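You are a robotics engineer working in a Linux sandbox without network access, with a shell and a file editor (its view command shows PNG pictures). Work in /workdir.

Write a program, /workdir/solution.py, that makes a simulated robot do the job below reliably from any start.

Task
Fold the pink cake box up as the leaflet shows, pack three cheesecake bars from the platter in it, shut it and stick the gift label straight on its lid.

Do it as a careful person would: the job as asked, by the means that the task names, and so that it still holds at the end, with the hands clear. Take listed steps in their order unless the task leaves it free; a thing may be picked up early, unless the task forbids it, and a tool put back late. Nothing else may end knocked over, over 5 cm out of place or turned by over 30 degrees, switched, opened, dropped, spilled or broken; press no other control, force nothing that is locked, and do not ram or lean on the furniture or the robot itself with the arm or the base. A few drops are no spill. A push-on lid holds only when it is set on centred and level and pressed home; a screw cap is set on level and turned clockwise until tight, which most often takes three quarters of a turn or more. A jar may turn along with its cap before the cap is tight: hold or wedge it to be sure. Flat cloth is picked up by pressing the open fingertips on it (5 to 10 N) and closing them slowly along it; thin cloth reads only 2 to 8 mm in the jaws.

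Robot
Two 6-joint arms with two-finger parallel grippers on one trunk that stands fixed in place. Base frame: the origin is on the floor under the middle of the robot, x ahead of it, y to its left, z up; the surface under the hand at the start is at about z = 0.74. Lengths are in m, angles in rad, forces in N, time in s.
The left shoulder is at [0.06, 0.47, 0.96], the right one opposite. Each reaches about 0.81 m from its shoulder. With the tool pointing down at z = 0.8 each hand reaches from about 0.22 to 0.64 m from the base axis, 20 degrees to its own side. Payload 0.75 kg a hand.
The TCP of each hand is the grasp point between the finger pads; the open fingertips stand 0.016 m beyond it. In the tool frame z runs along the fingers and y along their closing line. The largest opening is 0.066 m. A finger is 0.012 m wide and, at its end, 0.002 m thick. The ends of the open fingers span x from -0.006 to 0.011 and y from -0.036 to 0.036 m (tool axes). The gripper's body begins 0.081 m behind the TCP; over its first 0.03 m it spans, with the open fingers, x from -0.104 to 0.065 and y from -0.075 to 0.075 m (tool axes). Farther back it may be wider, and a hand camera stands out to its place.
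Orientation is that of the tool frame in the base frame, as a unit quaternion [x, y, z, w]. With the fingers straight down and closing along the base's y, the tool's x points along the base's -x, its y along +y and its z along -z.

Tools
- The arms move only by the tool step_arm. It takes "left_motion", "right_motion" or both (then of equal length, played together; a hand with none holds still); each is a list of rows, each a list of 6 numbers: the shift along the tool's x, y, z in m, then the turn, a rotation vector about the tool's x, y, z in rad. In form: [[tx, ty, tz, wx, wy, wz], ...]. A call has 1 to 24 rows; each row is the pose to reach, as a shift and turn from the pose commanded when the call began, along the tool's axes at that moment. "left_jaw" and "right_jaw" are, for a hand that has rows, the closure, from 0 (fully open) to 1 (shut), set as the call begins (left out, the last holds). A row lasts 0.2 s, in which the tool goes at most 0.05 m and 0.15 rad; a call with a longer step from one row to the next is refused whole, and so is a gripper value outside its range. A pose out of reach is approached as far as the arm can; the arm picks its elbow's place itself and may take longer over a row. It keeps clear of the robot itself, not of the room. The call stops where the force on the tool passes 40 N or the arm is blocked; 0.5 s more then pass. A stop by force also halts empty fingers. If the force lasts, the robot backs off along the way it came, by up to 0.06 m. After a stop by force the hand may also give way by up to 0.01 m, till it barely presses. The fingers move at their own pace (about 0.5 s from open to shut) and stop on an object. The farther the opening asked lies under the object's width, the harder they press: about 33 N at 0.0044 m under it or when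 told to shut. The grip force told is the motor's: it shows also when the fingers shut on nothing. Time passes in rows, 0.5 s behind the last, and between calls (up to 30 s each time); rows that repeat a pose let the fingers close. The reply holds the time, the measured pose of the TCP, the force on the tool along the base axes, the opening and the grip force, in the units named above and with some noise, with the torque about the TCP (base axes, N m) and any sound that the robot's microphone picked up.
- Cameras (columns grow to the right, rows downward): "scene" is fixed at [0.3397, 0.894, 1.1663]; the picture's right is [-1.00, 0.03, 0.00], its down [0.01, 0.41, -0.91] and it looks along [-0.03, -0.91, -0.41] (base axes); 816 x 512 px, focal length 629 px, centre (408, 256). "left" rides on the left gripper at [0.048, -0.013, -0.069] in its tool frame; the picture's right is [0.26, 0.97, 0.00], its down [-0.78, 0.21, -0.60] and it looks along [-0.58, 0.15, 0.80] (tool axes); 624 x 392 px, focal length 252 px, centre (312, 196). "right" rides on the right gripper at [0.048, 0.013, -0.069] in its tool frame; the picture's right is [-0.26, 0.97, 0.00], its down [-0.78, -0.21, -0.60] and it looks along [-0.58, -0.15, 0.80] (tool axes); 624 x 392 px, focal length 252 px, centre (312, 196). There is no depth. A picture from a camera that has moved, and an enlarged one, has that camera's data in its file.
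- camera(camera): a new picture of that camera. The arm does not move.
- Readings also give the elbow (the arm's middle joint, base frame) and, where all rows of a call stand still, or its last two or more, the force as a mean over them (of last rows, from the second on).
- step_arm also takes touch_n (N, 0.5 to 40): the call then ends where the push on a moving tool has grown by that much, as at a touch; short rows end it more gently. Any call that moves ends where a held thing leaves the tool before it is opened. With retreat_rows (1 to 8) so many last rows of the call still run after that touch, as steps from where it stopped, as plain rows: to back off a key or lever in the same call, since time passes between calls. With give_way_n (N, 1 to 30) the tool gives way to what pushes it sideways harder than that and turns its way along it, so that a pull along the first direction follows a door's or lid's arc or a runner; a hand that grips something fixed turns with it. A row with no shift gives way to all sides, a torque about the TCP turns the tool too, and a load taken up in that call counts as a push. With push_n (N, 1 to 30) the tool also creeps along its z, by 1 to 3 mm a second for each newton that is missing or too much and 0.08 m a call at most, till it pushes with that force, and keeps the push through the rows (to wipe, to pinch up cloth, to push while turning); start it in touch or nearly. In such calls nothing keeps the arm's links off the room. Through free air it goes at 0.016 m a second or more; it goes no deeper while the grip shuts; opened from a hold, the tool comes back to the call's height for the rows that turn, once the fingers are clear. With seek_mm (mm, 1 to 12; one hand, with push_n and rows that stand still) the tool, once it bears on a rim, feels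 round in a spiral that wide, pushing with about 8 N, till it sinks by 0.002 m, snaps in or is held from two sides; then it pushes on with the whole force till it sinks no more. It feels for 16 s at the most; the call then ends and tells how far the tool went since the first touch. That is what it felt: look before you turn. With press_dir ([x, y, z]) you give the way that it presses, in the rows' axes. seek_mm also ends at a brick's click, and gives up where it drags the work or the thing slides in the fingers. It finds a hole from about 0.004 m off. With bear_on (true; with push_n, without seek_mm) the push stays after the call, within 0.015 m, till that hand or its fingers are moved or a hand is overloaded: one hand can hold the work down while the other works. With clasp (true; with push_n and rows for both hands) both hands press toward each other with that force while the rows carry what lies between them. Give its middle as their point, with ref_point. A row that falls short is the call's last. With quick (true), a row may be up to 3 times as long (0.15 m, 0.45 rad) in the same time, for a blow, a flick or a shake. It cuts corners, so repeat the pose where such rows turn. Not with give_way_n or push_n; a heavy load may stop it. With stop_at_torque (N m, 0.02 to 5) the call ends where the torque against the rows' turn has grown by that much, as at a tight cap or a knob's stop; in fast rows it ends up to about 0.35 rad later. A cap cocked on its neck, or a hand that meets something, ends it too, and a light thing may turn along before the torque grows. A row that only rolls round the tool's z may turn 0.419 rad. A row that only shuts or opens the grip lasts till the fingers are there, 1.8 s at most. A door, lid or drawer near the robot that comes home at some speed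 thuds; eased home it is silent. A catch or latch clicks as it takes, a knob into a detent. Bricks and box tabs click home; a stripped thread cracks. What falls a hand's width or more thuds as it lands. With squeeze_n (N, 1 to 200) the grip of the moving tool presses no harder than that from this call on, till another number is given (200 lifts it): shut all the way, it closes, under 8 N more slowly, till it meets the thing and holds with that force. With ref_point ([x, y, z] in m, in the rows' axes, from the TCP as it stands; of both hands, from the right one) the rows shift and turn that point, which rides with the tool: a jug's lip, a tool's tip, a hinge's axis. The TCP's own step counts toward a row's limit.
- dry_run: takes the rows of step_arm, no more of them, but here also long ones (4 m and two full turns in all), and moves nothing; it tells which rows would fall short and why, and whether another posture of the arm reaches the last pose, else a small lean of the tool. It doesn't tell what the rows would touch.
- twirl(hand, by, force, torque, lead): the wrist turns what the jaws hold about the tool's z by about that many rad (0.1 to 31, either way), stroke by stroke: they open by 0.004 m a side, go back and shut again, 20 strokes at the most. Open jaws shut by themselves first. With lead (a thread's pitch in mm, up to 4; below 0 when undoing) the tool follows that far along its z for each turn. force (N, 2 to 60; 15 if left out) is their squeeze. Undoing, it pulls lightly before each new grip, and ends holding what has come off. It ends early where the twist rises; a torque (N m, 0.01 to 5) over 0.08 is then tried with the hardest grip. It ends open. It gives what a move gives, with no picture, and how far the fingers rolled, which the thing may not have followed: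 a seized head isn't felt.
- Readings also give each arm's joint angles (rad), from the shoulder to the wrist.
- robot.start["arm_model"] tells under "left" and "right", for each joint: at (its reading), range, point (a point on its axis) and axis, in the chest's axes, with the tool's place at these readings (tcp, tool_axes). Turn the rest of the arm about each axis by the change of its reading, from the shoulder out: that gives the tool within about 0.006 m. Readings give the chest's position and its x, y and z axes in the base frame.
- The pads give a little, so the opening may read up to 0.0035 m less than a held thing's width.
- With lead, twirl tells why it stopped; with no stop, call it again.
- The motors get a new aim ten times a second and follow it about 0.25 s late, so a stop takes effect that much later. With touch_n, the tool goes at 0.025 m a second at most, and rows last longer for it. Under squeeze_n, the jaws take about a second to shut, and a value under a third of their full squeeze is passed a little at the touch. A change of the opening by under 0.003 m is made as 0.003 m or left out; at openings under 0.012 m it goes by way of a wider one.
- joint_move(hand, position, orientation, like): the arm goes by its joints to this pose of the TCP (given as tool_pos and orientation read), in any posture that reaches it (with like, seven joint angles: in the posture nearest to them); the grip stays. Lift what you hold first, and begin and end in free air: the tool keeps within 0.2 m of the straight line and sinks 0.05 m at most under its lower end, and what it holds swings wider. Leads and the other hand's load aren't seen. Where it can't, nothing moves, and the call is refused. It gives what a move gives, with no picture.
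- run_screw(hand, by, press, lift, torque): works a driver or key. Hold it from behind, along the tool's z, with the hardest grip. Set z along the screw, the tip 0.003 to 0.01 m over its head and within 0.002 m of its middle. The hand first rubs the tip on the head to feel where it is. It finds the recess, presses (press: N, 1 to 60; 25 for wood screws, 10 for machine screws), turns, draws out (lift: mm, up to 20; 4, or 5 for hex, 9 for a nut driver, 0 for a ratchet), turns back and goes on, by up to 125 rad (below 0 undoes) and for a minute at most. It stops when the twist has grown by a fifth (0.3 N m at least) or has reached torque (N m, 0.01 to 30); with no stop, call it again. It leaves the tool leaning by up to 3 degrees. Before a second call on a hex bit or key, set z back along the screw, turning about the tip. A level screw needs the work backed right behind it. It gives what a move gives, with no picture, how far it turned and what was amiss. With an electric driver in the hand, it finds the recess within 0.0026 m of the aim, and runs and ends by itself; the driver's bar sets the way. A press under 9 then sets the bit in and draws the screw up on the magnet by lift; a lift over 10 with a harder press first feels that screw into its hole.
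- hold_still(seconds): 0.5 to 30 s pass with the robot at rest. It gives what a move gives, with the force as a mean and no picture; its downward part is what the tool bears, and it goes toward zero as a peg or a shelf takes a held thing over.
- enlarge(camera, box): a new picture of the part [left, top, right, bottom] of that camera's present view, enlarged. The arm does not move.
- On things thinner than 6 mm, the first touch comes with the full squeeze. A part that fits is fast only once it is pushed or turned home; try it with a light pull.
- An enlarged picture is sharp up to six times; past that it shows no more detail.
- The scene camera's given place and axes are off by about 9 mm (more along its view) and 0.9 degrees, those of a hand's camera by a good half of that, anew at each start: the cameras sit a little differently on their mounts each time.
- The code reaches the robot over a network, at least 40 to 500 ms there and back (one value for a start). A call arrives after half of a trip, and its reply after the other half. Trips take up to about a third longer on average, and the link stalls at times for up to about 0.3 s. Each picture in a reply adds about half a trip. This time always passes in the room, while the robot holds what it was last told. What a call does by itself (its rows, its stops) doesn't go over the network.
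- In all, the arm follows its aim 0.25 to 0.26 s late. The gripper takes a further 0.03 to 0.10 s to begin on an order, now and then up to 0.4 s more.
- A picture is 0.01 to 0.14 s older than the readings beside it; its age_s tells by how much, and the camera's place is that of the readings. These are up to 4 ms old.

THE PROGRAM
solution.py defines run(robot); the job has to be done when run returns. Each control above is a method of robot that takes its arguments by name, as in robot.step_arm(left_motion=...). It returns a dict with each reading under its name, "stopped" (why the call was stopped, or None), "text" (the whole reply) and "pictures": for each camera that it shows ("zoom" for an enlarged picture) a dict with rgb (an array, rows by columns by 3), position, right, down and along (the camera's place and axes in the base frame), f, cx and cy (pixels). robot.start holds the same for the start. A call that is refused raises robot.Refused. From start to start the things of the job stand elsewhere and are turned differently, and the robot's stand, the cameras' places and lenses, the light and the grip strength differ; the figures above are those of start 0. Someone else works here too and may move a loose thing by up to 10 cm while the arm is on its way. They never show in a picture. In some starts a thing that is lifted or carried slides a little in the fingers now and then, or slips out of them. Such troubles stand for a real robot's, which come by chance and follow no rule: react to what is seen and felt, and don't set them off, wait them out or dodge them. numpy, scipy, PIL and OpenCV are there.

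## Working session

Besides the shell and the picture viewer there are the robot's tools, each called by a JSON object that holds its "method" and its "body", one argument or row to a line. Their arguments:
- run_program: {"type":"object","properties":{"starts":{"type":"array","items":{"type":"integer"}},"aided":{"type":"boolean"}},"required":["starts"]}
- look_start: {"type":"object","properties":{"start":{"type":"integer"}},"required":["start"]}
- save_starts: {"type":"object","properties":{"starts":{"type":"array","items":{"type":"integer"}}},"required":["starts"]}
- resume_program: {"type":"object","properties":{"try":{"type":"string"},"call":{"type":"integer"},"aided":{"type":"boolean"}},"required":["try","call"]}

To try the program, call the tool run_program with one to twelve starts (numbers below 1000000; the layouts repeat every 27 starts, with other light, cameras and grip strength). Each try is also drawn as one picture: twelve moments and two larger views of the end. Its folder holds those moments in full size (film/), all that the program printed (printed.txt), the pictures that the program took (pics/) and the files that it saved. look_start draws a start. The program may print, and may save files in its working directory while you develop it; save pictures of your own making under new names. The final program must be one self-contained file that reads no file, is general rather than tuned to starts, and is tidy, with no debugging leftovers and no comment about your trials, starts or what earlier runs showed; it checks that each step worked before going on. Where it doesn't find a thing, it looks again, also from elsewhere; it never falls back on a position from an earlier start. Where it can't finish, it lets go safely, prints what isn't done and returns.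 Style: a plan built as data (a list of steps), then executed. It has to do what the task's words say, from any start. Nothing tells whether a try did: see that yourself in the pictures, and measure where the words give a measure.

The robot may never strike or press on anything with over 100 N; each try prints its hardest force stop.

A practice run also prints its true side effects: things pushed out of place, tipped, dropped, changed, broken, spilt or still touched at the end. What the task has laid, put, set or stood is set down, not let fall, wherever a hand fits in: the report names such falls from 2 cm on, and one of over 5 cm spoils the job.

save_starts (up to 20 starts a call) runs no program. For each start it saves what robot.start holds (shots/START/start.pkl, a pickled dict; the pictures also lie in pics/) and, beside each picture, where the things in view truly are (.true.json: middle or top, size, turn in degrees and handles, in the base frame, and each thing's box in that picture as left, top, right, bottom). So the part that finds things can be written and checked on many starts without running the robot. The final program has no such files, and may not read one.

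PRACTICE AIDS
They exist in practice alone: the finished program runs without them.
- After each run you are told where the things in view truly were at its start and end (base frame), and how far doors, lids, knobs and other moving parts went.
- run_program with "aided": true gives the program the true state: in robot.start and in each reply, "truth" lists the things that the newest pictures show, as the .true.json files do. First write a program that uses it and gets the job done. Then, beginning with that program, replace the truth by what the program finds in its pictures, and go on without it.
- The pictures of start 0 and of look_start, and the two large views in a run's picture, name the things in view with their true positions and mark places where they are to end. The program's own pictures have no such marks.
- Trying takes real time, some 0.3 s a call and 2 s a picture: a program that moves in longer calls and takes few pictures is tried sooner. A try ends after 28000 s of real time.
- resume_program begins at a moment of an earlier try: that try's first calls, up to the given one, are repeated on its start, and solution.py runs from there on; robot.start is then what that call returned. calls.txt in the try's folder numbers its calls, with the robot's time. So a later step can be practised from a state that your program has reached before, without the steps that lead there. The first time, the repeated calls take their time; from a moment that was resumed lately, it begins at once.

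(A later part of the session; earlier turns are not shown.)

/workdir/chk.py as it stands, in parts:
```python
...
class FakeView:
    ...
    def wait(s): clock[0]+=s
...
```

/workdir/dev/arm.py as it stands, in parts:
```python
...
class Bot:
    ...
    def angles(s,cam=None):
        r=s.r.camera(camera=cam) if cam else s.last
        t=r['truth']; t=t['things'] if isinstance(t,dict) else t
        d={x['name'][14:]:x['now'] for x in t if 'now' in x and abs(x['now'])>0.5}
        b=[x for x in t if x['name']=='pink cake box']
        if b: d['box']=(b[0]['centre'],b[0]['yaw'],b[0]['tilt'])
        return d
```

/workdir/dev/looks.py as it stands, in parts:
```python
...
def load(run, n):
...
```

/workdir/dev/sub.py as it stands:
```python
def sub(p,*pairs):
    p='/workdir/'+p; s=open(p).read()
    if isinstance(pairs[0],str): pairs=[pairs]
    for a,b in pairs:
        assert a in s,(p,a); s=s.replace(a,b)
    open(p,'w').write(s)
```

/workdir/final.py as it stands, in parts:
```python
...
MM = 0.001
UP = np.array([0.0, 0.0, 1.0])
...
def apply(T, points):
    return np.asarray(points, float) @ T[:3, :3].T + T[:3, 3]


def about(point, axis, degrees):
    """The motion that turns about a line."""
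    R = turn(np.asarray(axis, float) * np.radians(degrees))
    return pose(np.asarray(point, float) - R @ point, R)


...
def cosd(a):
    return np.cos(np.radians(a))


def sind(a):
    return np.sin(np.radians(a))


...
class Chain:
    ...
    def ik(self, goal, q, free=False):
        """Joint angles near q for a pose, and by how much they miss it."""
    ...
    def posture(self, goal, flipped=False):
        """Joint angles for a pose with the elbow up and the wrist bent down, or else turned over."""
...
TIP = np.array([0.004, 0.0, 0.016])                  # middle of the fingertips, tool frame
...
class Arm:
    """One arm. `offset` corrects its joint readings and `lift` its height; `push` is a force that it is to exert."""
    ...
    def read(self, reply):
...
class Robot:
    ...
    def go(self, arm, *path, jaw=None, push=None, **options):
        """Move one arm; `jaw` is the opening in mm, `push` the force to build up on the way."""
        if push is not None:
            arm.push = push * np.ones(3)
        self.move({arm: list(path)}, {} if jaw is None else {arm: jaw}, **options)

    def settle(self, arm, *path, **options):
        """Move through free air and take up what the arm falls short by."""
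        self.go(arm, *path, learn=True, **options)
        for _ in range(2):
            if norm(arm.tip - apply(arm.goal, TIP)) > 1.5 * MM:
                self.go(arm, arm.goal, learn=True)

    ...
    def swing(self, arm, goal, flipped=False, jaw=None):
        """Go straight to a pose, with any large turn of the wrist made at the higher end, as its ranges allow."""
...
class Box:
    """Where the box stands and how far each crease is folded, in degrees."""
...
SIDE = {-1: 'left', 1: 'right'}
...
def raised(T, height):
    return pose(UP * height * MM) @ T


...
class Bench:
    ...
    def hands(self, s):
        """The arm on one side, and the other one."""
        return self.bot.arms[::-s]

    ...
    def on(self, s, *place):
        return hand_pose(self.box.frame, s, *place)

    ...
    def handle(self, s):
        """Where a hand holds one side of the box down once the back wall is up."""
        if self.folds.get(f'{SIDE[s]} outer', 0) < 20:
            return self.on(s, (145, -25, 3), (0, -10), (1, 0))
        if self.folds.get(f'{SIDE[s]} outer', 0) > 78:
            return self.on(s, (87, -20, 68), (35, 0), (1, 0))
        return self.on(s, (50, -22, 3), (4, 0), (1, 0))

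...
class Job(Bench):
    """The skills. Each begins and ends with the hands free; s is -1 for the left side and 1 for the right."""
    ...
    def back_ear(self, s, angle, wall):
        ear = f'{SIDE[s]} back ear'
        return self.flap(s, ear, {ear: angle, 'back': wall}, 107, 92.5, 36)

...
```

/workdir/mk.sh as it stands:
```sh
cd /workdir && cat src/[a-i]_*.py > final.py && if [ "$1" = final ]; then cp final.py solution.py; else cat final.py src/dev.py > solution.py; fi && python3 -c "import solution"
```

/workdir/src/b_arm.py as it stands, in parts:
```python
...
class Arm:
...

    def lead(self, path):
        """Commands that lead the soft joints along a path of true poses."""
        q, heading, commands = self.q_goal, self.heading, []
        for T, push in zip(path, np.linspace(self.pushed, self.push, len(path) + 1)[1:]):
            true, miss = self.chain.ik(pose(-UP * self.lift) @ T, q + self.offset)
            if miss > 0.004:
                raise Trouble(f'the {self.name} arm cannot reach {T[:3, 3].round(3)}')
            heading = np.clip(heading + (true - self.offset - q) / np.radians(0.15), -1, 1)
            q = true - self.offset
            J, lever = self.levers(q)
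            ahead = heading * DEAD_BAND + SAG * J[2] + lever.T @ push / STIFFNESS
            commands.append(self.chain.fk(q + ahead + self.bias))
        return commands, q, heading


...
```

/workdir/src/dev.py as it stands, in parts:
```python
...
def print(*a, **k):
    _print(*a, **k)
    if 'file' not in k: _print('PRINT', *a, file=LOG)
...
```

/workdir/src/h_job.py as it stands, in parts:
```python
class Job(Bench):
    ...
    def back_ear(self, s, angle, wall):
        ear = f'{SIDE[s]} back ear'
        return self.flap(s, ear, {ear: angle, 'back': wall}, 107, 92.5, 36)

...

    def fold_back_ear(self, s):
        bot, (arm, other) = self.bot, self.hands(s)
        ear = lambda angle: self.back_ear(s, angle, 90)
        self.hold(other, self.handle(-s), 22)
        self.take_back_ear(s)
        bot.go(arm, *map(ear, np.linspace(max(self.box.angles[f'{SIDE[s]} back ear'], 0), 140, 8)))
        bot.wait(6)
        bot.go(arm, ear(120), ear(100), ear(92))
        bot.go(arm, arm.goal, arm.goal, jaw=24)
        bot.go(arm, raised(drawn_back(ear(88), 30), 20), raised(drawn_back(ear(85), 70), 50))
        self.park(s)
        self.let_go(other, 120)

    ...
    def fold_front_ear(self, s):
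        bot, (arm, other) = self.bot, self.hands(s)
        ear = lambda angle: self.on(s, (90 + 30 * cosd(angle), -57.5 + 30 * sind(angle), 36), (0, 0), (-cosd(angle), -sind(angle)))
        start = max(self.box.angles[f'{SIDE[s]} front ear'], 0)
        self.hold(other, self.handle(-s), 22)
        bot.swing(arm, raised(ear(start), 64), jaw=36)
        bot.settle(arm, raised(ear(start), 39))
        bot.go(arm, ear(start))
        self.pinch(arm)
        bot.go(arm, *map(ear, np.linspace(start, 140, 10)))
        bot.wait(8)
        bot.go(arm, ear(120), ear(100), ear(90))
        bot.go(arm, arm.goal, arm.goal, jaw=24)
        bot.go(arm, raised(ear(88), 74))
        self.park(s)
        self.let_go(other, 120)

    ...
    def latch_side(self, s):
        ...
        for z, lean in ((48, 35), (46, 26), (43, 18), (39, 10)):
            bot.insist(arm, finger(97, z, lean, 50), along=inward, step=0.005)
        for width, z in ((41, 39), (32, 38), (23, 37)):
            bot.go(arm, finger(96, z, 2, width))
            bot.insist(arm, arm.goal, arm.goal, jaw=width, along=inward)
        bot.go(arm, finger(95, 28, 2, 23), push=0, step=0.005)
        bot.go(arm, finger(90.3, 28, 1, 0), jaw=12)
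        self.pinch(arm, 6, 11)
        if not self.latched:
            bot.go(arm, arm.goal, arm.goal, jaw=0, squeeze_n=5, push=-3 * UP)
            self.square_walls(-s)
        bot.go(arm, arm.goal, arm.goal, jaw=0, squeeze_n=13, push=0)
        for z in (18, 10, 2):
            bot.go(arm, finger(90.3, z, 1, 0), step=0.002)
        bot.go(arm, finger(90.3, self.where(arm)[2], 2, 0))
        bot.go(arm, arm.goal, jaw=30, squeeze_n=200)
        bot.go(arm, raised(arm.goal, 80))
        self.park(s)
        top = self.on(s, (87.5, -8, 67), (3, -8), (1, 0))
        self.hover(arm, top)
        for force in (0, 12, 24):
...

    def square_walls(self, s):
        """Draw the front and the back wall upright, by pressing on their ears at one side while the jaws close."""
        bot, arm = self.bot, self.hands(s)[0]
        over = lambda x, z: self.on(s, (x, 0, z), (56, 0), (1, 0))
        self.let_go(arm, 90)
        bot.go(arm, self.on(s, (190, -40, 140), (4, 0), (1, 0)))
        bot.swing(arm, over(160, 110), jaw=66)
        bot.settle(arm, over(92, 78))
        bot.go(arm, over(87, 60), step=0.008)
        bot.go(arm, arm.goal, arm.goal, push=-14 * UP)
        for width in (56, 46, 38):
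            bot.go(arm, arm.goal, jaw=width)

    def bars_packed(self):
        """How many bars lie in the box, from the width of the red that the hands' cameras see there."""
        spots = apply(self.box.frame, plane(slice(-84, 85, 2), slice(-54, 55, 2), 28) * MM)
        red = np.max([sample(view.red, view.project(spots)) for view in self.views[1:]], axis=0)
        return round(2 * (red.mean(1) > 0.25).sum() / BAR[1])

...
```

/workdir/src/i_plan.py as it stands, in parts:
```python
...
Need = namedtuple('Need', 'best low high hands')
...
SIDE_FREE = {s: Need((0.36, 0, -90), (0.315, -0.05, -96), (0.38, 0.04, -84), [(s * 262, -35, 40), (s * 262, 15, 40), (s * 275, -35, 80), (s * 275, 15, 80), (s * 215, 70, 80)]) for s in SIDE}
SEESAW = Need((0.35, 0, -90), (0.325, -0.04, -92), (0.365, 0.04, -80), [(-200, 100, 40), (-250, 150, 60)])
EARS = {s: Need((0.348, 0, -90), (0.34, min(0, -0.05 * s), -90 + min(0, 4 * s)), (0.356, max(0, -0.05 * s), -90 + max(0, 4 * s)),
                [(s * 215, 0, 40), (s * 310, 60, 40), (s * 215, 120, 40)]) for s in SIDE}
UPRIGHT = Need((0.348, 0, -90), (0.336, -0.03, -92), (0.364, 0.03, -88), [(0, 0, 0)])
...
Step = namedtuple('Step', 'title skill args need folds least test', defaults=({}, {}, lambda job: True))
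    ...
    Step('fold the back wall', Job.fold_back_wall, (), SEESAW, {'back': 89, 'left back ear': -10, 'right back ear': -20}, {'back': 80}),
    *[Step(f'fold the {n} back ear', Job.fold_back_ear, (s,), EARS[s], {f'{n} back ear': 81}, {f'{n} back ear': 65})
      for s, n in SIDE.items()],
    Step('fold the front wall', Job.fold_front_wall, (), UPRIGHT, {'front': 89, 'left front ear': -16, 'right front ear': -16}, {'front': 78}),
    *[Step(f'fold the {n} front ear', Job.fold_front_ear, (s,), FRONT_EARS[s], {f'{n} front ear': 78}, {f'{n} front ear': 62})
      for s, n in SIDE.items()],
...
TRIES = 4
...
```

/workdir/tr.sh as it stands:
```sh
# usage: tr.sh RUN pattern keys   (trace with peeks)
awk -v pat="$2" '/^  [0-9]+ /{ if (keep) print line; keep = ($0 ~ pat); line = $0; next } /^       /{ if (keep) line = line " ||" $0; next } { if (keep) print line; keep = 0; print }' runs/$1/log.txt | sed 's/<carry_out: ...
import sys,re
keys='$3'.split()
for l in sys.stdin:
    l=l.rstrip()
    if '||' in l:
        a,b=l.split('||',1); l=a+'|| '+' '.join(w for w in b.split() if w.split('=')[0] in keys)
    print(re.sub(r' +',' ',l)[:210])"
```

```bash
cd /workdir; sh tr.sh 082_start3 "step .*(latch_side|square_walls)" "LO LT LI F B LFE LBE RFE RBE" | cut -c1-230 | sed -n '22,70p'; grep -A1 "square_walls\|let_go" runs/082_start3/log.txt | grep '|' | sed 's/.*|//' | tr '\n' ';'
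```

```text
 552 latch_side:1335 L[-74.9 -25.8 43. ] F[-3 0 3] w41.6 || F=80.5 B=79.7 LFE=90.2 LBE=91.3 LO=89.0 LT=66.7 LI=61.3 RFE=79.4 RBE=80.7
 554 latch_side:1334 L[-77.8 -26.9 40.1] F[4 2 0] w41.4 || F=80.5 B=79.8 LFE=89.0 LBE=88.9 LO=87.6 LT=69.3 LI=64.3 RFE=79.4 RBE=80.7
 556 latch_side:1335 L[-80.2 -27. 40. ] F[ 2 1 -1] w30.8 || F=80.7 B=79.9 LFE=90.0 LBE=90.8 LO=88.8 LT=68.5 LI=73.4 RFE=79.4 RBE=80.7
 558 latch_side:1334 L[-81.1 -26.8 39.9] F[5 1 0] w30.6 || F=80.7 B=80.0 LFE=89.1 LBE=89.1 LO=88.1 LT=68.9 LI=74.1 RFE=79.4 RBE=80.7
 560 latch_side:1335 L[-84.9 -26.7 39.8] F[ 1 -1 -1] w21.4 || F=80.9 B=80.3 LFE=90.1 LBE=90.1 LO=89.1 LT=67.4 LI=88.6 RFE=79.4 RBE=80.7
 562 latch_side:1336 L[-84.7 -24.9 29.5] F[ 0 -1 1] w24.4 || F=80.9 B=80.4 LFE=89.3 LBE=89.2 LO=88.9 LT=65.8 LI=93.8 RFE=79.4 RBE=80.7
 564 latch_side:1337 L[-89.4 -24.9 29. ] F[7 2 0] w12.6 || F=81.2 B=80.8 LFE=89.6 LBE=89.7 LO=89.6 LT=65.9 LI=108.5 RFE=79.4 RBE=80.7
 566 pinch:1113<latch_side:1338 L[-90.7 -25.1 28.6] F[ 6 2 -1] w8.3 || F=81.7 B=81.5 LFE=89.6 LBE=89.7 LO=90.1 LT=65.4 LI=114.4 RFE=79.4 RBE=80.7
 568 latch_side:1340 L[-90.7 -25.1 28.6] F[5 2 1] w8.3 || F=81.8 B=81.7 LFE=89.7 LBE=89.7 LO=90.1 LT=65.3 LI=114.5 RFE=79.4 RBE=80.7
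 570 let_go:1064<square_walls:1365 R[ 49.4 -23.9 3. ] F[1 0 1] w0.0 || F=81.8 B=81.8 LFE=89.7 LBE=89.7 LO=90.1 LT=65.3 LI=114.6 RFE=79.4 RBE=80.7
 572 let_go:1065<square_walls:1365 R[ 45.5 -20.7 95.9] F[ 0 0 -2] w0.0 || F=81.9 B=81.8 LFE=89.7 LBE=89.7 LO=90.1 LT=65.4 LI=114.5 RFE=79.4 RBE=80.7
 574 square_walls:1366<latch_side:1341 R[186.2 -37.7 144.7] F[-1 1 0] w0.0 || F=81.9 B=81.9 LFE=89.7 LBE=89.7 LO=90.1 LT=65.5 LI=114.4 RFE=79.4 RBE=80.7
 576 square_walls:1367<latch_side:1341 R[156.7 3.9 112. ] F[ 1 -2 0] w65.8 || F=82.0 B=81.9 LFE=89.7 LBE=89.7 LO=90.1 LT=65.5 LI=114.4 RFE=79.4 RBE=80.7
 578 square_walls:1368<latch_side:1341 R[87.1 3.2 81.3] F[ 2 -1 2] w65.8 || F=82.0 B=81.9 LFE=89.7 LBE=89.7 LO=90.1 LT=65.5 LI=114.4 RFE=79.4 RBE=80.7
 580 square_walls:1368<latch_side:1341 R[87.4 4.8 80.2] F[0 1 1] w65.8 || F=82.0 B=81.9 LFE=89.7 LBE=89.7 LO=90.1 LT=65.5 LI=114.4 RFE=79.4 RBE=80.7
 582 square_walls:1368<latch_side:1341 R[89.8 0.4 77.4] F[0 1 0] w65.8 || F=82.0 B=81.9 LFE=89.7 LBE=89.7 LO=90.1 LT=65.5 LI=114.4 RFE=79.4 RBE=80.7
 584 square_walls:1369<latch_side:1341 R[90.4 -0.1 63.3] F[ 2 -1 4] w65.8 || F=82.0 B=81.9 LFE=89.7 LBE=89.7 LO=90.1 LT=65.4 LI=114.5 RFE=83.3 RBE=83.1
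 586 square_walls:1370<latch_side:1341 R[96.1 -4. 47.4] F[0 0 1] w65.8 || F=82.1 B=81.9 LFE=89.7 LBE=89.7 LO=90.1 LT=65.5 LI=114.4 RFE=79.7 RBE=81.2
 588 square_walls:1372<latch_side:1341 R[96.4 -4.7 46.4] F[0 1 1] w55.9 || F=82.1 B=81.9 LFE=89.7 LBE=89.7 LO=90.1 LT=65.5 LI=114.3 RFE=79.5 RBE=81.0
 590 square_walls:1372<latch_side:1341 R[96.7 -4.9 46.1] F[0 0 0] w45.8 || F=82.1 B=81.9 LFE=89.7 LBE=89.7 LO=90.1 LT=65.5 LI=114.3 RFE=79.5 RBE=81.3
 592 square_walls:1372<latch_side:1341 R[96.7 -5.1 46. ] F[1 0 1] w37.7 || F=82.1 B=81.9 LFE=89.7 LBE=89.7 LO=90.1 LT=65.5 LI=114.3 RFE=79.9 RBE=81.9
 594 latch_side:1342 L[-95. -25.5 28.8] F[ 0 -1 5] w8.3 || F=82.1 B=81.9 LFE=89.7 LBE=89.7 LO=90.1 LT=65.6 LI=114.3 RFE=79.5 RBE=81.0
 596 latch_side:1344 L[-94.6 -25.2 28.9] F[-8 -4 20] w8.3 || F=82.1 B=81.9 LFE=89.8 LBE=89.8 LO=90.2 LT=65.4 LI=114.5 RFE=79.5 RBE=81.3
 598 latch_side:1344 L[-92.9 -24.2 28.6] F[-11 -6 27] w8.3 || F=82.1 B=81.9 LFE=89.9 LBE=89.9 LO=90.3 LT=65.6 LI=114.3 RFE=80.3 RBE=83.0
 600 latch_side:1344 L[-90.3 -21.4 14. ] F[-2 -1 17] w8.7 || F=82.2 B=81.9 LFE=89.6 LBE=89.6 LO=90.0 LT=67.9 LI=112.1 RFE=84.1 RBE=86.1
 602 latch_side:1345 L[-94. -23.1 13.8] F[ 3 2 -1] w8.5 || F=82.2 B=81.9 LFE=89.6 LBE=89.6 LO=90.0 LT=68.0 LI=111.9 RFE=79.6 RBE=81.7
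 604 latch_side:1346 L[-95.3 -23.5 12.8] F[ 3 1 -2] w29.7 || F=82.2 B=81.9 LFE=89.3 LBE=89.3 LO=88.8 LT=61.9 LI=98.1 RFE=79.4 RBE=81.0
 606 latch_side:1347 L[-95.6 -23.2 90.4] F[ 0 1 -2] w29.9 || F=82.2 B=81.9 LFE=89.2 LBE=89.2 LO=88.7 LT=59.5 LI=97.3 RFE=79.3 RBE=80.8
 608 park:952<latch_side:1348 L[-288.3 -32.3 229.5] F[ 1 1 -1] w30.1 || F=81.3 B=81.3 LFE=89.2 LBE=89.2 LO=88.5 LT=56.5 LI=97.9 RFE=79.3 RBE=80.8
 617 park:952<latch_side:1348 L[-285.5 -35. 229.5] F[ 0 0 -1] w66.0 || F=81.4 B=78.4 LFE=80.0 LBE=81.5 LO=51.8 LT=41.0 LI=67.8 RFE=78.9 RBE=80.1
 619 hover:1042<latch_side:1350 L[-283.8 -35.7 227.2] F[-2 -2 0] w0.0 || F=81.4 B=78.2 LFE=79.9 LBE=81.5 LO=51.5 LT=41.0 LI=67.8 RFE=78.9 RBE=80.1
 621 hover:1042<latch_side:1350 L[-92.2 -10.6 110.9] F[-3 -2 -1] w0.0 || F=81.4 B=78.2 LFE=79.9 LBE=81.5 LO=51.5 LT=41.0 LI=67.8 RFE=78.9 RBE=80.1
 623 hover:1044<latch_side:1350 L[-91. -10.1 77.8] F[1 0 1] w0.0 || F=81.4 B=78.2 LFE=79.9 LBE=81.5 LO=51.5 LT=41.0 LI=67.8 RFE=78.9 RBE=80.1
 625 hover:1044<latch_side:1350 L[-92.4 -10.8 74.3] F[-1 -2 1] w0.0 || F=81.4 B=78.2 LFE=79.9 LBE=81.5 LO=51.5 LT=41.0 LI=67.8 RFE=78.9 RBE=80.1
 627 hover:1044<latch_side:1350 L[-88.7 -8.5 77.1] F[-1 0 1] w0.0 || F=81.4 B=78.2 LFE=79.9 LBE=81.5 LO=51.5 LT=41.0 LI=67.8 RFE=78.9 RBE=80.1
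 629 latch_side:1352 L[-84.8 -6.5 70.2] F[-1 -1 1] w0.0 || F=81.4 B=78.2 LFE=79.9 LBE=81.5 LO=51.5 LT=41.0 LI=67.8 RFE=78.9 RBE=80.1
 631 latch_side:1352 L[-91.7 -10.7 56.7] F[1 0 2] w0.0 || F=81.4 B=78.2 LFE=79.9 LBE=81.5 LO=51.5 LT=41.0 LI=67.8 RFE=78.9 RBE=80.1
 633 latch_side:1352 L[-101.6 -16.7 40.1] F[0 0 0] w0.0 || F=81.4 B=78.2 LFE=79.9 LBE=81.5 LO=51.5 LT=41.0 LI=67.8 RFE=78.9 RBE=80.1
 635 let_go:1064<latch_side:1353 L[-91. -10.6 55.9] F[ 0 0 -1] w0.0 || F=81.4 B=78.2 LFE=79.9 LBE=81.5 LO=51.5 LT=41.0 LI=67.8 RFE=78.9 RBE=80.1
 637 let_go:1065<latch_side:1353 L[-83.7 -5.7 110.2] F[ 1 1 -1] w0.0 || F=81.4 B=78.2 LFE=79.9 LBE=81.5 LO=51.5 LT=41.0 LI=67.8 RFE=78.9 RBE=80.1
 639 park:952<latch_side:1354 L[-281.8 -32.5 237.1] F[1 1 0] w66.0 || F=81.4 B=78.2 LFE=79.9 LBE=81.5 LO=51.5 LT=41.0 LI=67.8 RFE=78.9 RBE=80.1
 641 park:952<latch_side:1354 L[-283.2 -30.3 235.2] F[1 0 1] w66.0 || F=81.4 B=78.2 LFE=79.9 LBE=81.5 LO=51.5 LT=41.0 LI=67.8 RFE=78.9 RBE=80.1
 643 let_go:1064<latch_side:1355 R[92.5 -5.6 51.3] F[ 0 -1 -2] w37.7 || F=81.4 B=78.2 LFE=79.9 LBE=81.5 LO=51.5 LT=41.0 LI=67.8 RFE=78.9 RBE=80.1
 645 let_go:1065<latch_side:1355 R[ 90.4 -2.2 170.9] F[ 1 1 -2] w37.7 || F=81.4 B=78.2 LFE=79.9 LBE=81.5 LO=51.5 LT=41.0 LI=67.8 RFE=78.9 RBE=80.1
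PRINT latch the left wall: the tabs did not click
LOOK 667 924/0.05 1053/0.07 1172/0.10 1099/0.07 1380/0.11 1180/0.06 1387/0.12 1460/0.33 1565/0.09 1595/0.13 1595/0.16 1598/0.17 cpu 51.9 err [ 51.7 -223.2 -58.1] LFE+4 LO-5 LI-46 RFE+9 || F=81 B=78 LFE=80 LBE=8
PRINT FAILED 12 latch the left wall the box does not look as it should
PRINT END 12 t=1014 real 454 | F=81 B=78 lid=-2 LFE=80 LBE=82 LO=52 LT=41 LI=68 RFE=79 RBE=80 RI=23 | 0.290 0.192 -29 tilt 49
 0.337 -0.029 -87 tilt 0; 0.336 -0.028 -87 tilt 0; 0.336 -0.028 -87 tilt 0; 0.336 -0.027 -87 tilt 0; 0.336 -0.027 -87 tilt 0; 0.336 -0.027 -87 tilt 0; 0.336 -0.027 -87 tilt 0; 0.336 -0.027 -87 tilt 0; 0.336 -0.027 -87 tilt 0; 0.336 -0.027 -87 tilt 0; 0.336 -0.027 -87 tilt 0; 0.336 -0.026 -87 tilt 0; 0.290 0.192 -29 tilt 49; 0.290 0.192 -29 tilt 49; 0.290 0.192 -29 tilt 49; 0.290 0.192 -29 tilt 49;
```

View /workdir/runs/082_start3/film.png

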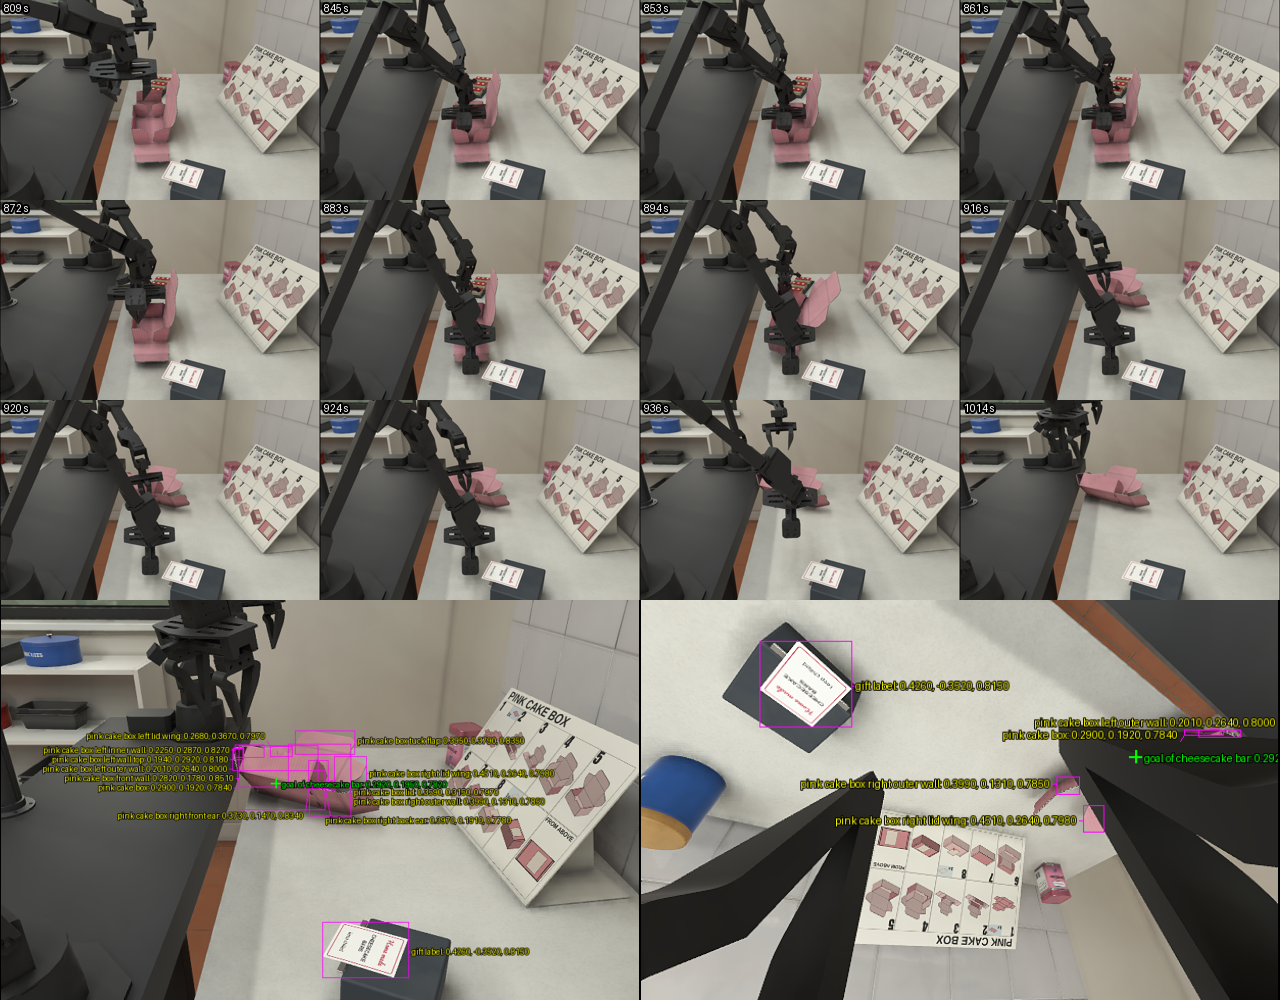

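```bash
cd /workdir; grep "^==" runs/077_start3/log.txt | cut -c1-200; for s in 3 6 8 10 12 13; do grep "^==.*next 1[12]" runs/077_start$s/log.txt | cut -d'|' -f2; done; grep "fold_back_ear\|fold_front_ear" runs/077_start3/log.txt | grep -v "came\|hover\|hold:\|park\|let_go" | cut -c1-150; grep -n "wait" src/exp.py | head -20
```

```text
== call 34 t=36 next 1:raise the front wall |  | 0.360 -0.051 -117 tilt 0
== call 83 t=106 next 2:raise the front wall more | F=25 | 0.365 -0.034 -92 tilt 0
== call 104 t=136 next 3:raise the left end | F=42 | 0.373 -0.033 -92 tilt 0
== call 126 t=174 next 4:raise the right end | F=42 LI=23 | 0.375 -0.035 -91 tilt 0
== call 148 t=210 next 5:fold the back wall | F=42 LI=23 RI=22 | 0.376 -0.034 -92 tilt 0
== call 238 t=331 next 6:fold the left back ear | F=32 B=86 LBE=-7 LI=23 RBE=-10 RI=22 | 0.341 0.003 -95 tilt 0
== call 277 t=396 next 7:fold the right back ear | F=33 B=86 LBE=82 LI=23 RBE=-10 RI=22 | 0.341 0.003 -95 tilt 0
== call 346 t=515 next 8:fold the front wall | F=33 B=87 LBE=82 LI=23 RBE=81 RI=22 | 0.339 0.002 -90 tilt 0
== call 369 t=570 next 9:fold the left front ear | F=89 B=86 LFE=-16 LBE=82 LI=22 RFE=-16 RBE=81 RI=22 | 0.346 0.000 -92 tilt 0
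== call 400 t=629 next 10:fold the right front ear | F=87 B=86 LFE=79 LBE=82 LI=22 RFE=-16 RBE=81 RI=22 | 0.350 -0.002 -93 tilt 0
== call 430 t=688 next 11:crease the left wall | F=87 B=86 LFE=79 LBE=82 LI=22 RFE=80 RBE=81 RI=22 | 0.352 -0.002 -93 tilt 0
== call 497 t=813 next 12:latch the left wall | F=81 B=81 LFE=79 LBE=82 LO=44 LT=42 LI=24 RFE=79 RBE=81 RI=22 | 0.337 -0.030 -87 tilt 0
 F=87 B=86 LFE=79 LBE=82 LI=22 RFE=80 RBE=81 RI=22 
 F=81 B=81 LFE=79 LBE=82 LO=44 LT=42 LI=24 RFE=79 RBE=81 RI=22 
 F=86 B=86 LFE=81 LBE=81 LI=21 RFE=80 RBE=81 RI=23 
 F=82 B=81 LFE=81 LBE=81 LO=42 LT=41 LI=22 RFE=80 RBE=81 RI=23 
 F=86 B=86 LFE=81 LBE=81 LI=23 RFE=78 RBE=82 RI=22 
 F=83 B=82 LFE=81 LBE=82 LO=44 LT=47 LI=22 RFE=78 RBE=82 RI=22 
 F=85 B=86 LFE=81 LBE=81 LI=23 RFE=77 RBE=81 RI=22 
 F=82 B=80 LFE=81 LBE=81 LO=41 LT=47 LI=24 RFE=77 RBE=81 RI=22 
 F=88 B=86 LFE=80 LBE=81 LI=22 RFE=81 RBE=81 RI=22 
 F=83 B=80 LFE=80 LBE=81 LO=41 LT=43 LI=22 RFE=81 RBE=81 RI=22 
 F=89 B=87 LFE=78 LBE=81 LI=18 RFE=82 RBE=82 RI=22 
 F=82 B=83 LFE=78 LBE=82 LO=40 LT=41 LI=21 RFE=82 RBE=82 RI=22 
  247 step take_back_ear:1216<fold_back_ear:1225 L[-241.8  -70.4  236.1] F[1 0 0] w65.8
  248 join take_back_ear:1216<fold_back_ear:1225
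  249 join take_back_ear:1216<fold_back_ear:1225
  250 join take_back_ear:1216<fold_back_ear:1225
  251 join take_back_ear:1216<fold_back_ear:1225
  252 join take_back_ear:1216<fold_back_ear:1225
  253 join take_back_ear:1216<fold_back_ear:1225
  254 step take_back_ear:1216<fold_back_ear:1225 L[-188.1   72.3  165.1] F[ 0 -2  0] w65.8
  255 step take_back_ear:1217<fold_back_ear:1225 L[-155.9   66.1   74.1] F[ 0 -2  1] w39.8
  256 step take_back_ear:1217<fold_back_ear:1225 L[-154.8   69.2   71.8] F[-1 -2  1] w39.8
  257 step take_back_ear:1218<fold_back_ear:1225 L[-106.4   61.4   38.5] F[-1 -2  0] w39.8
  259 step fold_back_ear:1226<carry_out:1610 L[-74.9  45.7  37.3] F[-1  0  2] w1.8
  260 hold fold_back_ear:1227<carry_out:1610 R[146.4 -26.4   2.7] F[-1  1 25] w0.0
  261 step fold_back_ear:1228<carry_out:1610 L[-87.7  38.3  36.8] F[ 2  1 -1] w1.8
  262 step fold_back_ear:1229<carry_out:1610 L[-87.7  38.8  37.1] F[ 2  1 -1] w23.7
  263 step fold_back_ear:1230<carry_out:1610 L[-94.2 -17.4 128.1] F[ 2  2 -2] w23.7
  315 step take_back_ear:1216<fold_back_ear:1225 R[252.2 -49.6 232. ] F[ 0 -1  0] w66.0
  316 join take_back_ear:1216<fold_back_ear:1225
  317 join take_back_ear:1216<fold_back_ear:1225
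  318 join take_back_ear:1216<fold_back_ear:1225
  319 join take_back_ear:1216<fold_back_ear:1225
  320 join take_back_ear:1216<fold_back_ear:1225
  321 join take_back_ear:1216<fold_back_ear:1225
  322 step take_back_ear:1216<fold_back_ear:1225 R[191.   87.7 166.8] F[ 1 -1  0] w66.0
  323 step take_back_ear:1217<fold_back_ear:1225 R[157.8  81.6  73.2] F[ 1 -2  2] w40.0
  324 step take_back_ear:1217<fold_back_ear:1225 R[153.8  79.4  73.4] F[ 1 -1  1] w40.0
  325 step take_back_ear:1217<fold_back_ear:1225 R[154.4  75.4  70.8] F[0 1 0] w40.0
  326 step take_back_ear:1218<fold_back_ear:1225 R[107.5  59.7  36.8] F[ 1 -1  1] w40.0
  328 step fold_back_ear:1226<carry_out:1610 R[75.3 40.5 35.6] F[1 0 1] w1.8
  329 hold fold_back_ear:1227<carry_out:1610 L[-145.9  -26.1    2.8] F[ 2  1 23] w0.0
  330 step fold_back_ear:1228<carry_out:1610 R[89.8 32.9 35.7] F[-4  1  0] w1.8
  331 step fold_back_ear:1229<carry_out:1610 R[96.1 37.8 35.3] F[-2  1 -1] w23.7
  332 step fold_back_ear:1230<carry_out:1610 R[102.9 -17.9 124.1] F[-2 -1 -2] w23.7
  380 step fold_front_ear:1254<carry_out:1610 L[-122.7  -57.6  101. ] F[-2 -1 -1] w36.1
  381 step fold_front_ear:1255<carry_out:1610 L[-122.   -56.6   76.4] F[0 0 1] w36.1
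  382 step fold_front_ear:1255<carry_out:1610 L[-121.8  -56.2   75. ] F[0 0 1] w36.1
  383 step fold_front_ear:1255<carry_out:1610 L[-123.3  -59.2   72.2] F[-1  0  1] w36.1
  384 step fold_front_ear:1256<carry_out:1610 L[-117.5  -57.5   38.3] F[0 0 1] w36.1
  385 step pinch:1101<fold_front_ear:1257 L[-117.5  -58.1   36.8] F[0 0 3] w1.8
  386 step fold_front_ear:1258<carry_out:1610 L[-75.6 -31.4  36.8] F[-5 -4  1] w1.8
  387 step fold_front_ear:1258<carry_out:1610 L[-69.5 -34.5  37.8] F[-5 -2  2] w2.3
  388 hold fold_front_ear:1259<carry_out:1610 R[148.6 -28.    2.6] F[ 0  1 24] w0.0
  389 step fold_front_ear:1260<carry_out:1610 L[-89.3 -24.2  37.7] F[1 1 0] w1.8
  390 step fold_front_ear:1261<carry_out:1610 L[-89.4 -24.2  37.8] F[ 1  1 -1] w23.7
  391 step fold_front_ear:1262<carry_out:1610 L[-89.1 -24.  111.2] F[ 0  0 -1] w23.7
  410 step fold_front_ear:1254<carry_out:1610 R[119.8 -61.1 104.6] F[ 1 -1  0] w36.1
  411 step fold_front_ear:1255<carry_out:1610 R[119.2 -59.5  80.1] F[0 0 2] w36.1
  412 step fold_front_ear:1255<carry_out:1610 R[118.9 -59.9  76.2] F[ 0 -1  1] w36.1
  413 step fold_front_ear:1255<carry_out:1610 R[118.8 -59.8  75. ] F[1 0 0] w36.1
  414 step fold_front_ear:1256<carry_out:1610 R[118.9 -58.6  35.5] F[-1 -1  0] w36.1
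  415 step pinch:1101<fold_front_ear:1257 R[119.3 -57.5  34.5] F[-1  0  3] w1.8
  416 step fold_front_ear:1258<carry_out:1610 R[ 74.5 -30.7  34.1] F[ 1 -2  0] w1.8
  417 step fold_front_ear:1258<carry_out:1610 R[ 67.9 -34.2  35.1] F[ 2 -2  3] w2.5
  418 hold fold_front_ear:1259<carry_out:1610 L[-146.5  -27.2    2.8] F[ 0  0 24] w0.0
  419 step fold_front_ear:1260<carry_out:1610 R[ 89.4 -23.8  35.3] F[-3  2  1] w1.8
  420 step fold_front_ear:1261<carry_out:1610 R[ 90.9 -23.6  35.3] F[-2  1 -1] w23.7
  421 step fold_front_ear:1262<carry_out:1610 R[ 92.7 -23.2 107.6] F[ 0  0 -1] w23.7
78:        b.wait(3)
122:        b.wait(6); self.peek(R)
142:        b.wait(6); self.peek(arm)
174:        b.wait(12); self.peek(L)
186:        b.wait(8); self.peek(arm, arm.name)
207:        b.wait(3)
218:        b.wait(4); self.see(s)
371:        self.let_go(R, 50); self.lidsee(R); b.wait(5); self.lidsee(R)
414:        b.go(L, P(0, 80)); see(); self.park(-1); b.wait(10); see()
```

```bash
cd /workdir; python3 - <<'EOF'
import sys; sys.path.insert(0,'dev')
from sub import sub
src=open('src/h_job.py').read()
a=src.index('    def square_walls'); b=src.index('    def bars_packed')
open('src/h_job.py','w').write(src[:a]+src[b:])
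sub('src/h_job.py', ('''        if not self.latched:
            bot.go(arm, arm.goal, arm.goal, jaw=0, squeeze_n=5, push=-3 * UP)
            self.square_walls(-s)
        bot.go(arm, arm.goal, arm.goal, jaw=0, squeeze_n=13, push=0)
''','''        bot.go(arm, arm.goal, arm.goal, jaw=0, squeeze_n=13)
'''),
("{ear: angle, 'back': wall}, 107, 92.5, 36)", "{ear: angle, 'back': wall}, 107 + 8 * (s > 0), 92.5, 36)"),
("np.linspace(max(self.box.angles[f'{SIDE[s]} back ear'], 0), 140, 8)))\n        bot.wait(6)\n        bot.go(arm, ear(120), ear(100), ear(92))",
 "np.linspace(max(self.box.angles[f'{SIDE[s]} back ear'], 0), 150, 9)))\n        bot.wait(8)\n        bot.go(arm, ear(130), ear(110), ear(95))"),
("ear = lambda angle: self.on(s, (90 + 30 * cosd(angle), -57.5 + 30 * sind(angle), 36), (0, 0), (-cosd(angle), -sind(angle)))",
 "ear = lambda angle: self.on(s, (90 + 34 * cosd(angle), -57.5 + 34 * sind(angle), 42 - 2 * (s > 0)), (0, 0), (-cosd(angle), -sind(angle)))"),
("bot.swing(arm, raised(ear(start), 64), jaw=36)\n        bot.settle(arm, raised(ear(start), 39))","bot.swing(arm, raised(ear(start), 58), jaw=36)\n        bot.settle(arm, raised(ear(start), 33))"),
("np.linspace(start, 140, 10)))\n        bot.wait(8)\n        bot.go(arm, ear(120), ear(100), ear(90))","np.linspace(start, 150, 11)))\n        bot.wait(8)\n        bot.go(arm, ear(130), ear(110), ear(94))"),
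("raised(ear(88), 74))","raised(ear(90), 68))"))
EOF
sh mk.sh; rm -f log.txt; python3 chk.py corners 6 7 9 10; cat > devcfg.py <<'EOF'
STOP = 13; LIMIT = 4500; PEEK = ['latch_side', 'fold_back_ear', 'fold_front_ear']; HOOK = 'global TRIES; TRIES = 2'
EOF
```

```text
6
      fold the left back ear
      [0.333, -0.007, -96.5] UNREACH:l
      [0.333, -0.007, -87.5] TRUNK:l UNREACH:l
      [0.363, -0.007, -96.5] UNREACH:l
      [0.363, -0.007, -87.5] UNREACH:l
7
      fold the right back ear
      [0.333, 0.007, -92.5] TRUNK:r UNREACH:r
      [0.333, 0.007, -83.5] UNREACH:r
      [0.363, 0.007, -92.5] UNREACH:r
      [0.363, 0.007, -83.5] UNREACH:r
9
      fold the left front ear
      [0.329, -0.037, -92.5] UNREACH:l
      [0.329, 0.037, -92.5] UNREACH:l
      [0.329, 0.037, -85.5] UNREACH:l
      [0.371, -0.037, -92.5] UNREACH:l
      [0.371, 0.037, -92.5] UNREACH:l
      [0.371, 0.037, -85.5] UNREACH:l
10
      fold the right front ear
      [0.329, -0.037, -94.5] UNREACH:r
      [0.329, -0.037, -87.5] UNREACH:r
      [0.329, 0.037, -87.5] UNREACH:r
      [0.371, -0.037, -94.5] UNREACH:r
      [0.371, -0.037, -87.5] UNREACH:r
      [0.371, 0.037, -87.5] UNREACH:r
```

```bash
cd /workdir; python3 chk.py at 0.348 0.0 -92 6 9 | grep -v BOX;  python3 chk.py at 0.348 0.025 -92 6 | grep -v BOX; python3 chk.py at 0.348 0 -88 9 | grep -v BOX; python3 - <<'EOF'
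import pickle, itertools
from final import *
st=pickle.load(open('shots/5/start.pkl','rb')); L=Arm('left',st); print(L.chain.range.round(2).tolist())
job=Job(type('A',(),{'start':st})())
for Y,yaw in ((0,-90),(0.03,-90),(0.03,-94),(0.06,-94),(0.03,-100)):
    job.box=Box(0.348,Y,yaw); q=L.chain.posture(job.back_ear(-1,0,90),True)[0]; print(Y,yaw)
    for a in range(0,161,10):
        q,m=L.chain.ik(job.back_ear(-1,a,90),q,True)
        if a in(0,140,150,160): print('  ',a,q.round(2),apply(job.back_ear(-1,a,90),[0,0,-0.2]).round(3))
for Y,yaw in ((0,-90),(0.03,-90),(-0.03,-90)):
    job.box=Box(0.348,Y,yaw); s=-1
    ear = lambda angle: job.on(s, (90 + 34 * cosd(angle), -57.5 + 34 * sind(angle), 42), (0, 0), (-cosd(angle), -sind(angle)))
    q=L.chain.posture(ear(0))[0]; print(Y,yaw)
    for a in range(0,161,10):
        q,m=L.chain.ik(ear(a),q,True)
        if a in(0,140,150): print('  ',a,q.round(2))
EOF
```

```text
6 fold the left back ear 68 s 28 calls
     UNREACH left fold_back_ear: bot.go(arm, *map(ear, np.linspace(max(self.box.angles[f'{SID [0.399 0.074 0.777] 0.048 [ 1.14  1.22  0.54  2.36 -1.83 -1.  ]
9 fold the left front ear 55 s 18 calls
     UNREACH left fold_front_ear: bot.go(arm, *map(ear, np.linspace(start, 150, 11))) [0.312 0.064 0.782] 0.007 [ 1.02  0.64  1.53  0.    0.97 -3.05]
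     UNREACH left fold_front_ear: bot.go(arm, ear(130), ear(110), ear(94)) [0.313 0.064 0.782] 0.014 [1.01 0.63 1.53 0.   0.97 3.05]
6 fold the left back ear 67 s 28 calls
9 fold the left front ear 52 s 16 calls
     UNREACH left fold_front_ear: bot.go(arm, *map(ear, np.linspace(start, 150, 11))) [0.305 0.059 0.782] 0.007 [ 1.03  0.64  1.53  0.    0.97 -3.05]
[[-3.05, 3.05], [-1.82, 1.22], [0.03, 3.11], [-3.05, 3.05], [-1.83, 2.2], [-3.05, 3.05]]
0 -90
   0 [ 0.51  0.66  1.91 -1.55 -0.79  0.73] [0.404 0.279 0.908]
   140 [ 1.17  1.14  0.86  2.33 -1.66 -0.95] [ 0.283 -0.055  0.908]
   150 [ 1.14  1.33  0.46  2.37 -1.91 -1.  ] [ 0.31  -0.074  0.908]
   160 [ 1.11  1.33  0.46  2.47 -2.01 -0.87] [ 0.34  -0.088  0.908]
0.03 -90
   0 [ 0.44  0.64  1.97 -1.58 -0.82  0.68] [0.404 0.309 0.908]
   140 [ 1.15  1.03  1.1   2.33 -1.56 -0.87] [ 0.283 -0.025  0.908]
   150 [ 1.12  1.14  0.85  2.39 -1.74 -0.87] [ 0.31  -0.044  0.908]
   160 [ 1.08  1.32  0.48  2.43 -1.97 -0.9 ] [ 0.34  -0.058  0.908]
0.03 -94
   0 [ 0.43  0.67  1.88 -1.69 -0.87  0.75] [0.424 0.305 0.908]
   140 [ 1.15  1.01  1.14  2.29 -1.5  -0.9 ] [ 0.279 -0.02   0.908]
   150 [ 1.12  1.12  0.9   2.36 -1.69 -0.9 ] [ 0.305 -0.041  0.908]
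   160 [ 1.09  1.29  0.56  2.41 -1.91 -0.92] [ 0.334 -0.057  0.908]
0.06 -94
   0 [ 0.36  0.65  1.93 -1.72 -0.9   0.7 ] [0.424 0.335 0.908]
   140 [ 1.13  0.92  1.32  2.27 -1.43 -0.83] [0.279 0.01  0.908]
   150 [ 1.1   1.01  1.12  2.36 -1.59 -0.83] [ 0.305 -0.011  0.908]
   160 [ 1.07  1.12  0.89  2.43 -1.76 -0.82] [ 0.334 -0.027  0.908]
0.03 -100
   0 [ 0.42  0.73  1.75 -1.83 -0.95  0.83] [0.452 0.295 0.908]
   140 [ 1.15  0.98  1.2   2.24 -1.42 -0.92] [ 0.274 -0.013  0.908]
   150 [ 1.13  1.09  0.97  2.32 -1.6  -0.93] [ 0.298 -0.036  0.908]
   160 [ 1.1   1.24  0.65  2.37 -1.81 -0.96] [ 0.325 -0.055  0.908]
0 -90
   0 [ 0.99  0.49  1.8  -0.    0.85 -0.58]
   140 [ 1.02  0.64  1.53 -0.    0.97 -3.  ]
   150 [ 1.03  0.64  1.53  0.    0.97 -3.16]
0.03 -90
   0 [ 0.95  0.43  1.91 -0.    0.8  -0.62]
   140 [ 0.98  0.57  1.66 -0.    0.91 -3.03]
   150 [ 0.99  0.57  1.66  0.    0.91 -3.2 ]
-0.03 -90
   0 [ 1.03  0.56  1.68 -0.    0.9  -0.55]
   140 [ 1.05  0.71  1.39 -0.    1.04 -2.97]
   150 [ 1.06  0.71  1.39  0.    1.04 -3.13]
```

```bash
cd /workdir; python3 - <<'EOF'
import sys; sys.path.insert(0,'dev')
from sub import sub
sub('src/h_job.py', ("107 + 8 * (s > 0), 92.5, 36)", "107, 92.5, 36)"),
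("def fold_back_ear(self, s):","def fold_back_ear(self, s, top):"),
("0), 150, 9)))\n        bot.wait(8)\n        bot.go(arm, ear(130), ear(110), ear(95))","0), top, 9)))\n        bot.wait(8)\n        bot.go(arm, ear(130), ear(110), ear(94))"),
("""        bot, (arm, other) = self.bot, self.hands(s)
        ear = lambda angle: self.on(s, (90 + 34 * cosd(angle), -57.5 + 34 * sind(angle), 42 - 2 * (s > 0)), (0, 0), (-cosd(angle), -sind(angle)))
        start = max(self.box.angles[f'{SIDE[s]} front ear'], 0)
""","""        \"\"\"Pinch an ear from above and turn it. At the end the box swivels the other way, which spares the wrist.\"\"\"
        bot, (arm, other) = self.bot, self.hands(s)
        start = max(self.box.angles[f'{SIDE[s]} front ear'], 0)

        def ear(angle):
            swivel = about(apply(self.handle(-s), TIP), UP, -s * max(0, angle - 120) / 4)
            return swivel @ self.on(s, (90 + 34 * cosd(angle), -57.5 + 34 * sind(angle), 42), (0, 0), (-cosd(angle), -sind(angle)))

"""))
sub('src/i_plan.py', ("""EARS = {s: Need((0.348, 0, -90), (0.34, min(0, -0.05 * s), -90 + min(0, 4 * s)), (0.356, max(0, -0.05 * s), -90 + max(0, 4 * s)),
                [(s * 215, 0, 40), (s * 310, 60, 40), (s * 215, 120, 40)]) for s in SIDE}""",
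"""BESIDE = {s: [(s * 215, 0, 40), (s * 310, 60, 40), (s * 215, 120, 40)] for s in SIDE}
LEFT_EAR = Need((0.348, 0.035, -92), (0.34, 0.03, -95), (0.356, 0.06, -90), BESIDE[-1])
RIGHT_EAR = Need((0.348, 0, -90), (0.34, -0.05, -90), (0.356, 0, -86), BESIDE[1])"""),
("""    *[Step(f'fold the {n} back ear', Job.fold_back_ear, (s,), EARS[s], {f'{n} back ear': 81}, {f'{n} back ear': 65})
      for s, n in SIDE.items()],
""","""    Step('fold the left back ear', Job.fold_back_ear, (-1, 150), LEFT_EAR, {'left back ear': 87}, {'left back ear': 70}),
    Step('fold the right back ear', Job.fold_back_ear, (1, 140), RIGHT_EAR, {'right back ear': 81}, {'right back ear': 65}),
"""), ("{f'{n} front ear': 78}, {f'{n} front ear': 62}", "{f'{n} front ear': 86}, {f'{n} front ear': 68}"),
("SEESAW = Need((0.35, 0, -90), (0.325, -0.04, -92), (0.365, 0.04, -80)", "SEESAW = Need((0.35, 0.035, -90), (0.325, -0.04, -92), (0.365, 0.04, -80)"))
EOF
sh mk.sh; rm -f log.txt; python3 chk.py corners 6 7 9 10;  python3 chk.py at 0.348 0 -90 9 10
```

```text
6
      fold the left back ear
      [0.333, 0.023, -87.5] TRUNK:l
      [0.363, 0.023, -87.5] UNREACH:l
7
      fold the right back ear
      [0.333, 0.007, -92.5] TRUNK:r
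      [0.363, 0.007, -92.5] UNREACH:r
9
      fold the left front ear
      [0.371, 0.037, -92.5] UNREACH:l
10
      fold the right front ear
      [0.371, -0.037, -87.5] UNREACH:r
9 fold the left front ear 52 s 16 calls
10 fold the right front ear 54 s 18 calls
```

```bash
cd /workdir; python3 - <<'EOF'
import sys; sys.path.insert(0,'dev')
from sub import sub
sub('src/b_arm.py', '''    def lead(self, path):
''','''    def within_reach(self, path):
        """As much of a path as the joints allow with some play left."""
        q = self.q_goal + self.offset
        for count, T in enumerate(path):
            q, miss = self.chain.ik(T, q)
            if count and (miss > MM or np.abs(self.chain.range.T - q + self.offset).min() < 0.04):
                return path[:count]
        return path

    def lead(self, path):
''')
sub('src/h_job.py', ("def fold_back_ear(self, s, top):","def fold_back_ear(self, s):"),
("""        bot.go(arm, *map(ear, np.linspace(max(self.box.angles[f'{SIDE[s]} back ear'], 0), top, 9)))
        bot.wait(8)
        bot.go(arm, ear(130), ear(110), ear(94))
        bot.go(arm, arm.goal, arm.goal, jaw=24)
""","""        self.turn_ear(arm, ear, max(self.box.angles[f'{SIDE[s]} back ear'], 0))
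"""),
("""        bot.go(arm, *map(ear, np.linspace(start, 150, 11)))
        bot.wait(8)
        bot.go(arm, ear(130), ear(110), ear(94))
        bot.go(arm, arm.goal, arm.goal, jaw=24)
""","""        self.turn_ear(arm, ear, start)
"""),
("""    def fold_back_ear(self, s):""","""    def turn_ear(self, arm, ear, start):
        \"\"\"Turn a pinched ear so far over that it springs back to square, and open the jaws there.\"\"\"
        self.bot.go(arm, *arm.within_reach([ear(angle) for angle in (*np.linspace(start, 135, 10), *range(138, 151, 3))]))
        self.bot.wait(8)
        self.bot.go(arm, ear(130), ear(120), ear(107), ear(94))
        self.bot.go(arm, arm.goal, arm.goal, jaw=24)

    def fold_back_ear(self, s):"""))
sub('src/i_plan.py', ("(-1, 150), LEFT","(-1,), LEFT"),("(1, 140), RIGHT","(1,), RIGHT"))
EOF
sh mk.sh; rm -f log.txt; python3 chk.py corners 6 7 9 10; cat > devcfg.py <<'EOF'
STOP = 13; LIMIT = 4500; PEEK = ['latch_side', 'turn_ear']; HOOK = 'global TRIES; TRIES = 2'
EOF
```

```text
6
      fold the left back ear
      [0.333, 0.023, -87.5] TRUNK:l
7
      fold the right back ear
      [0.333, 0.007, -92.5] TRUNK:r
9
      fold the left front ear
10
      fold the right front ear
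```

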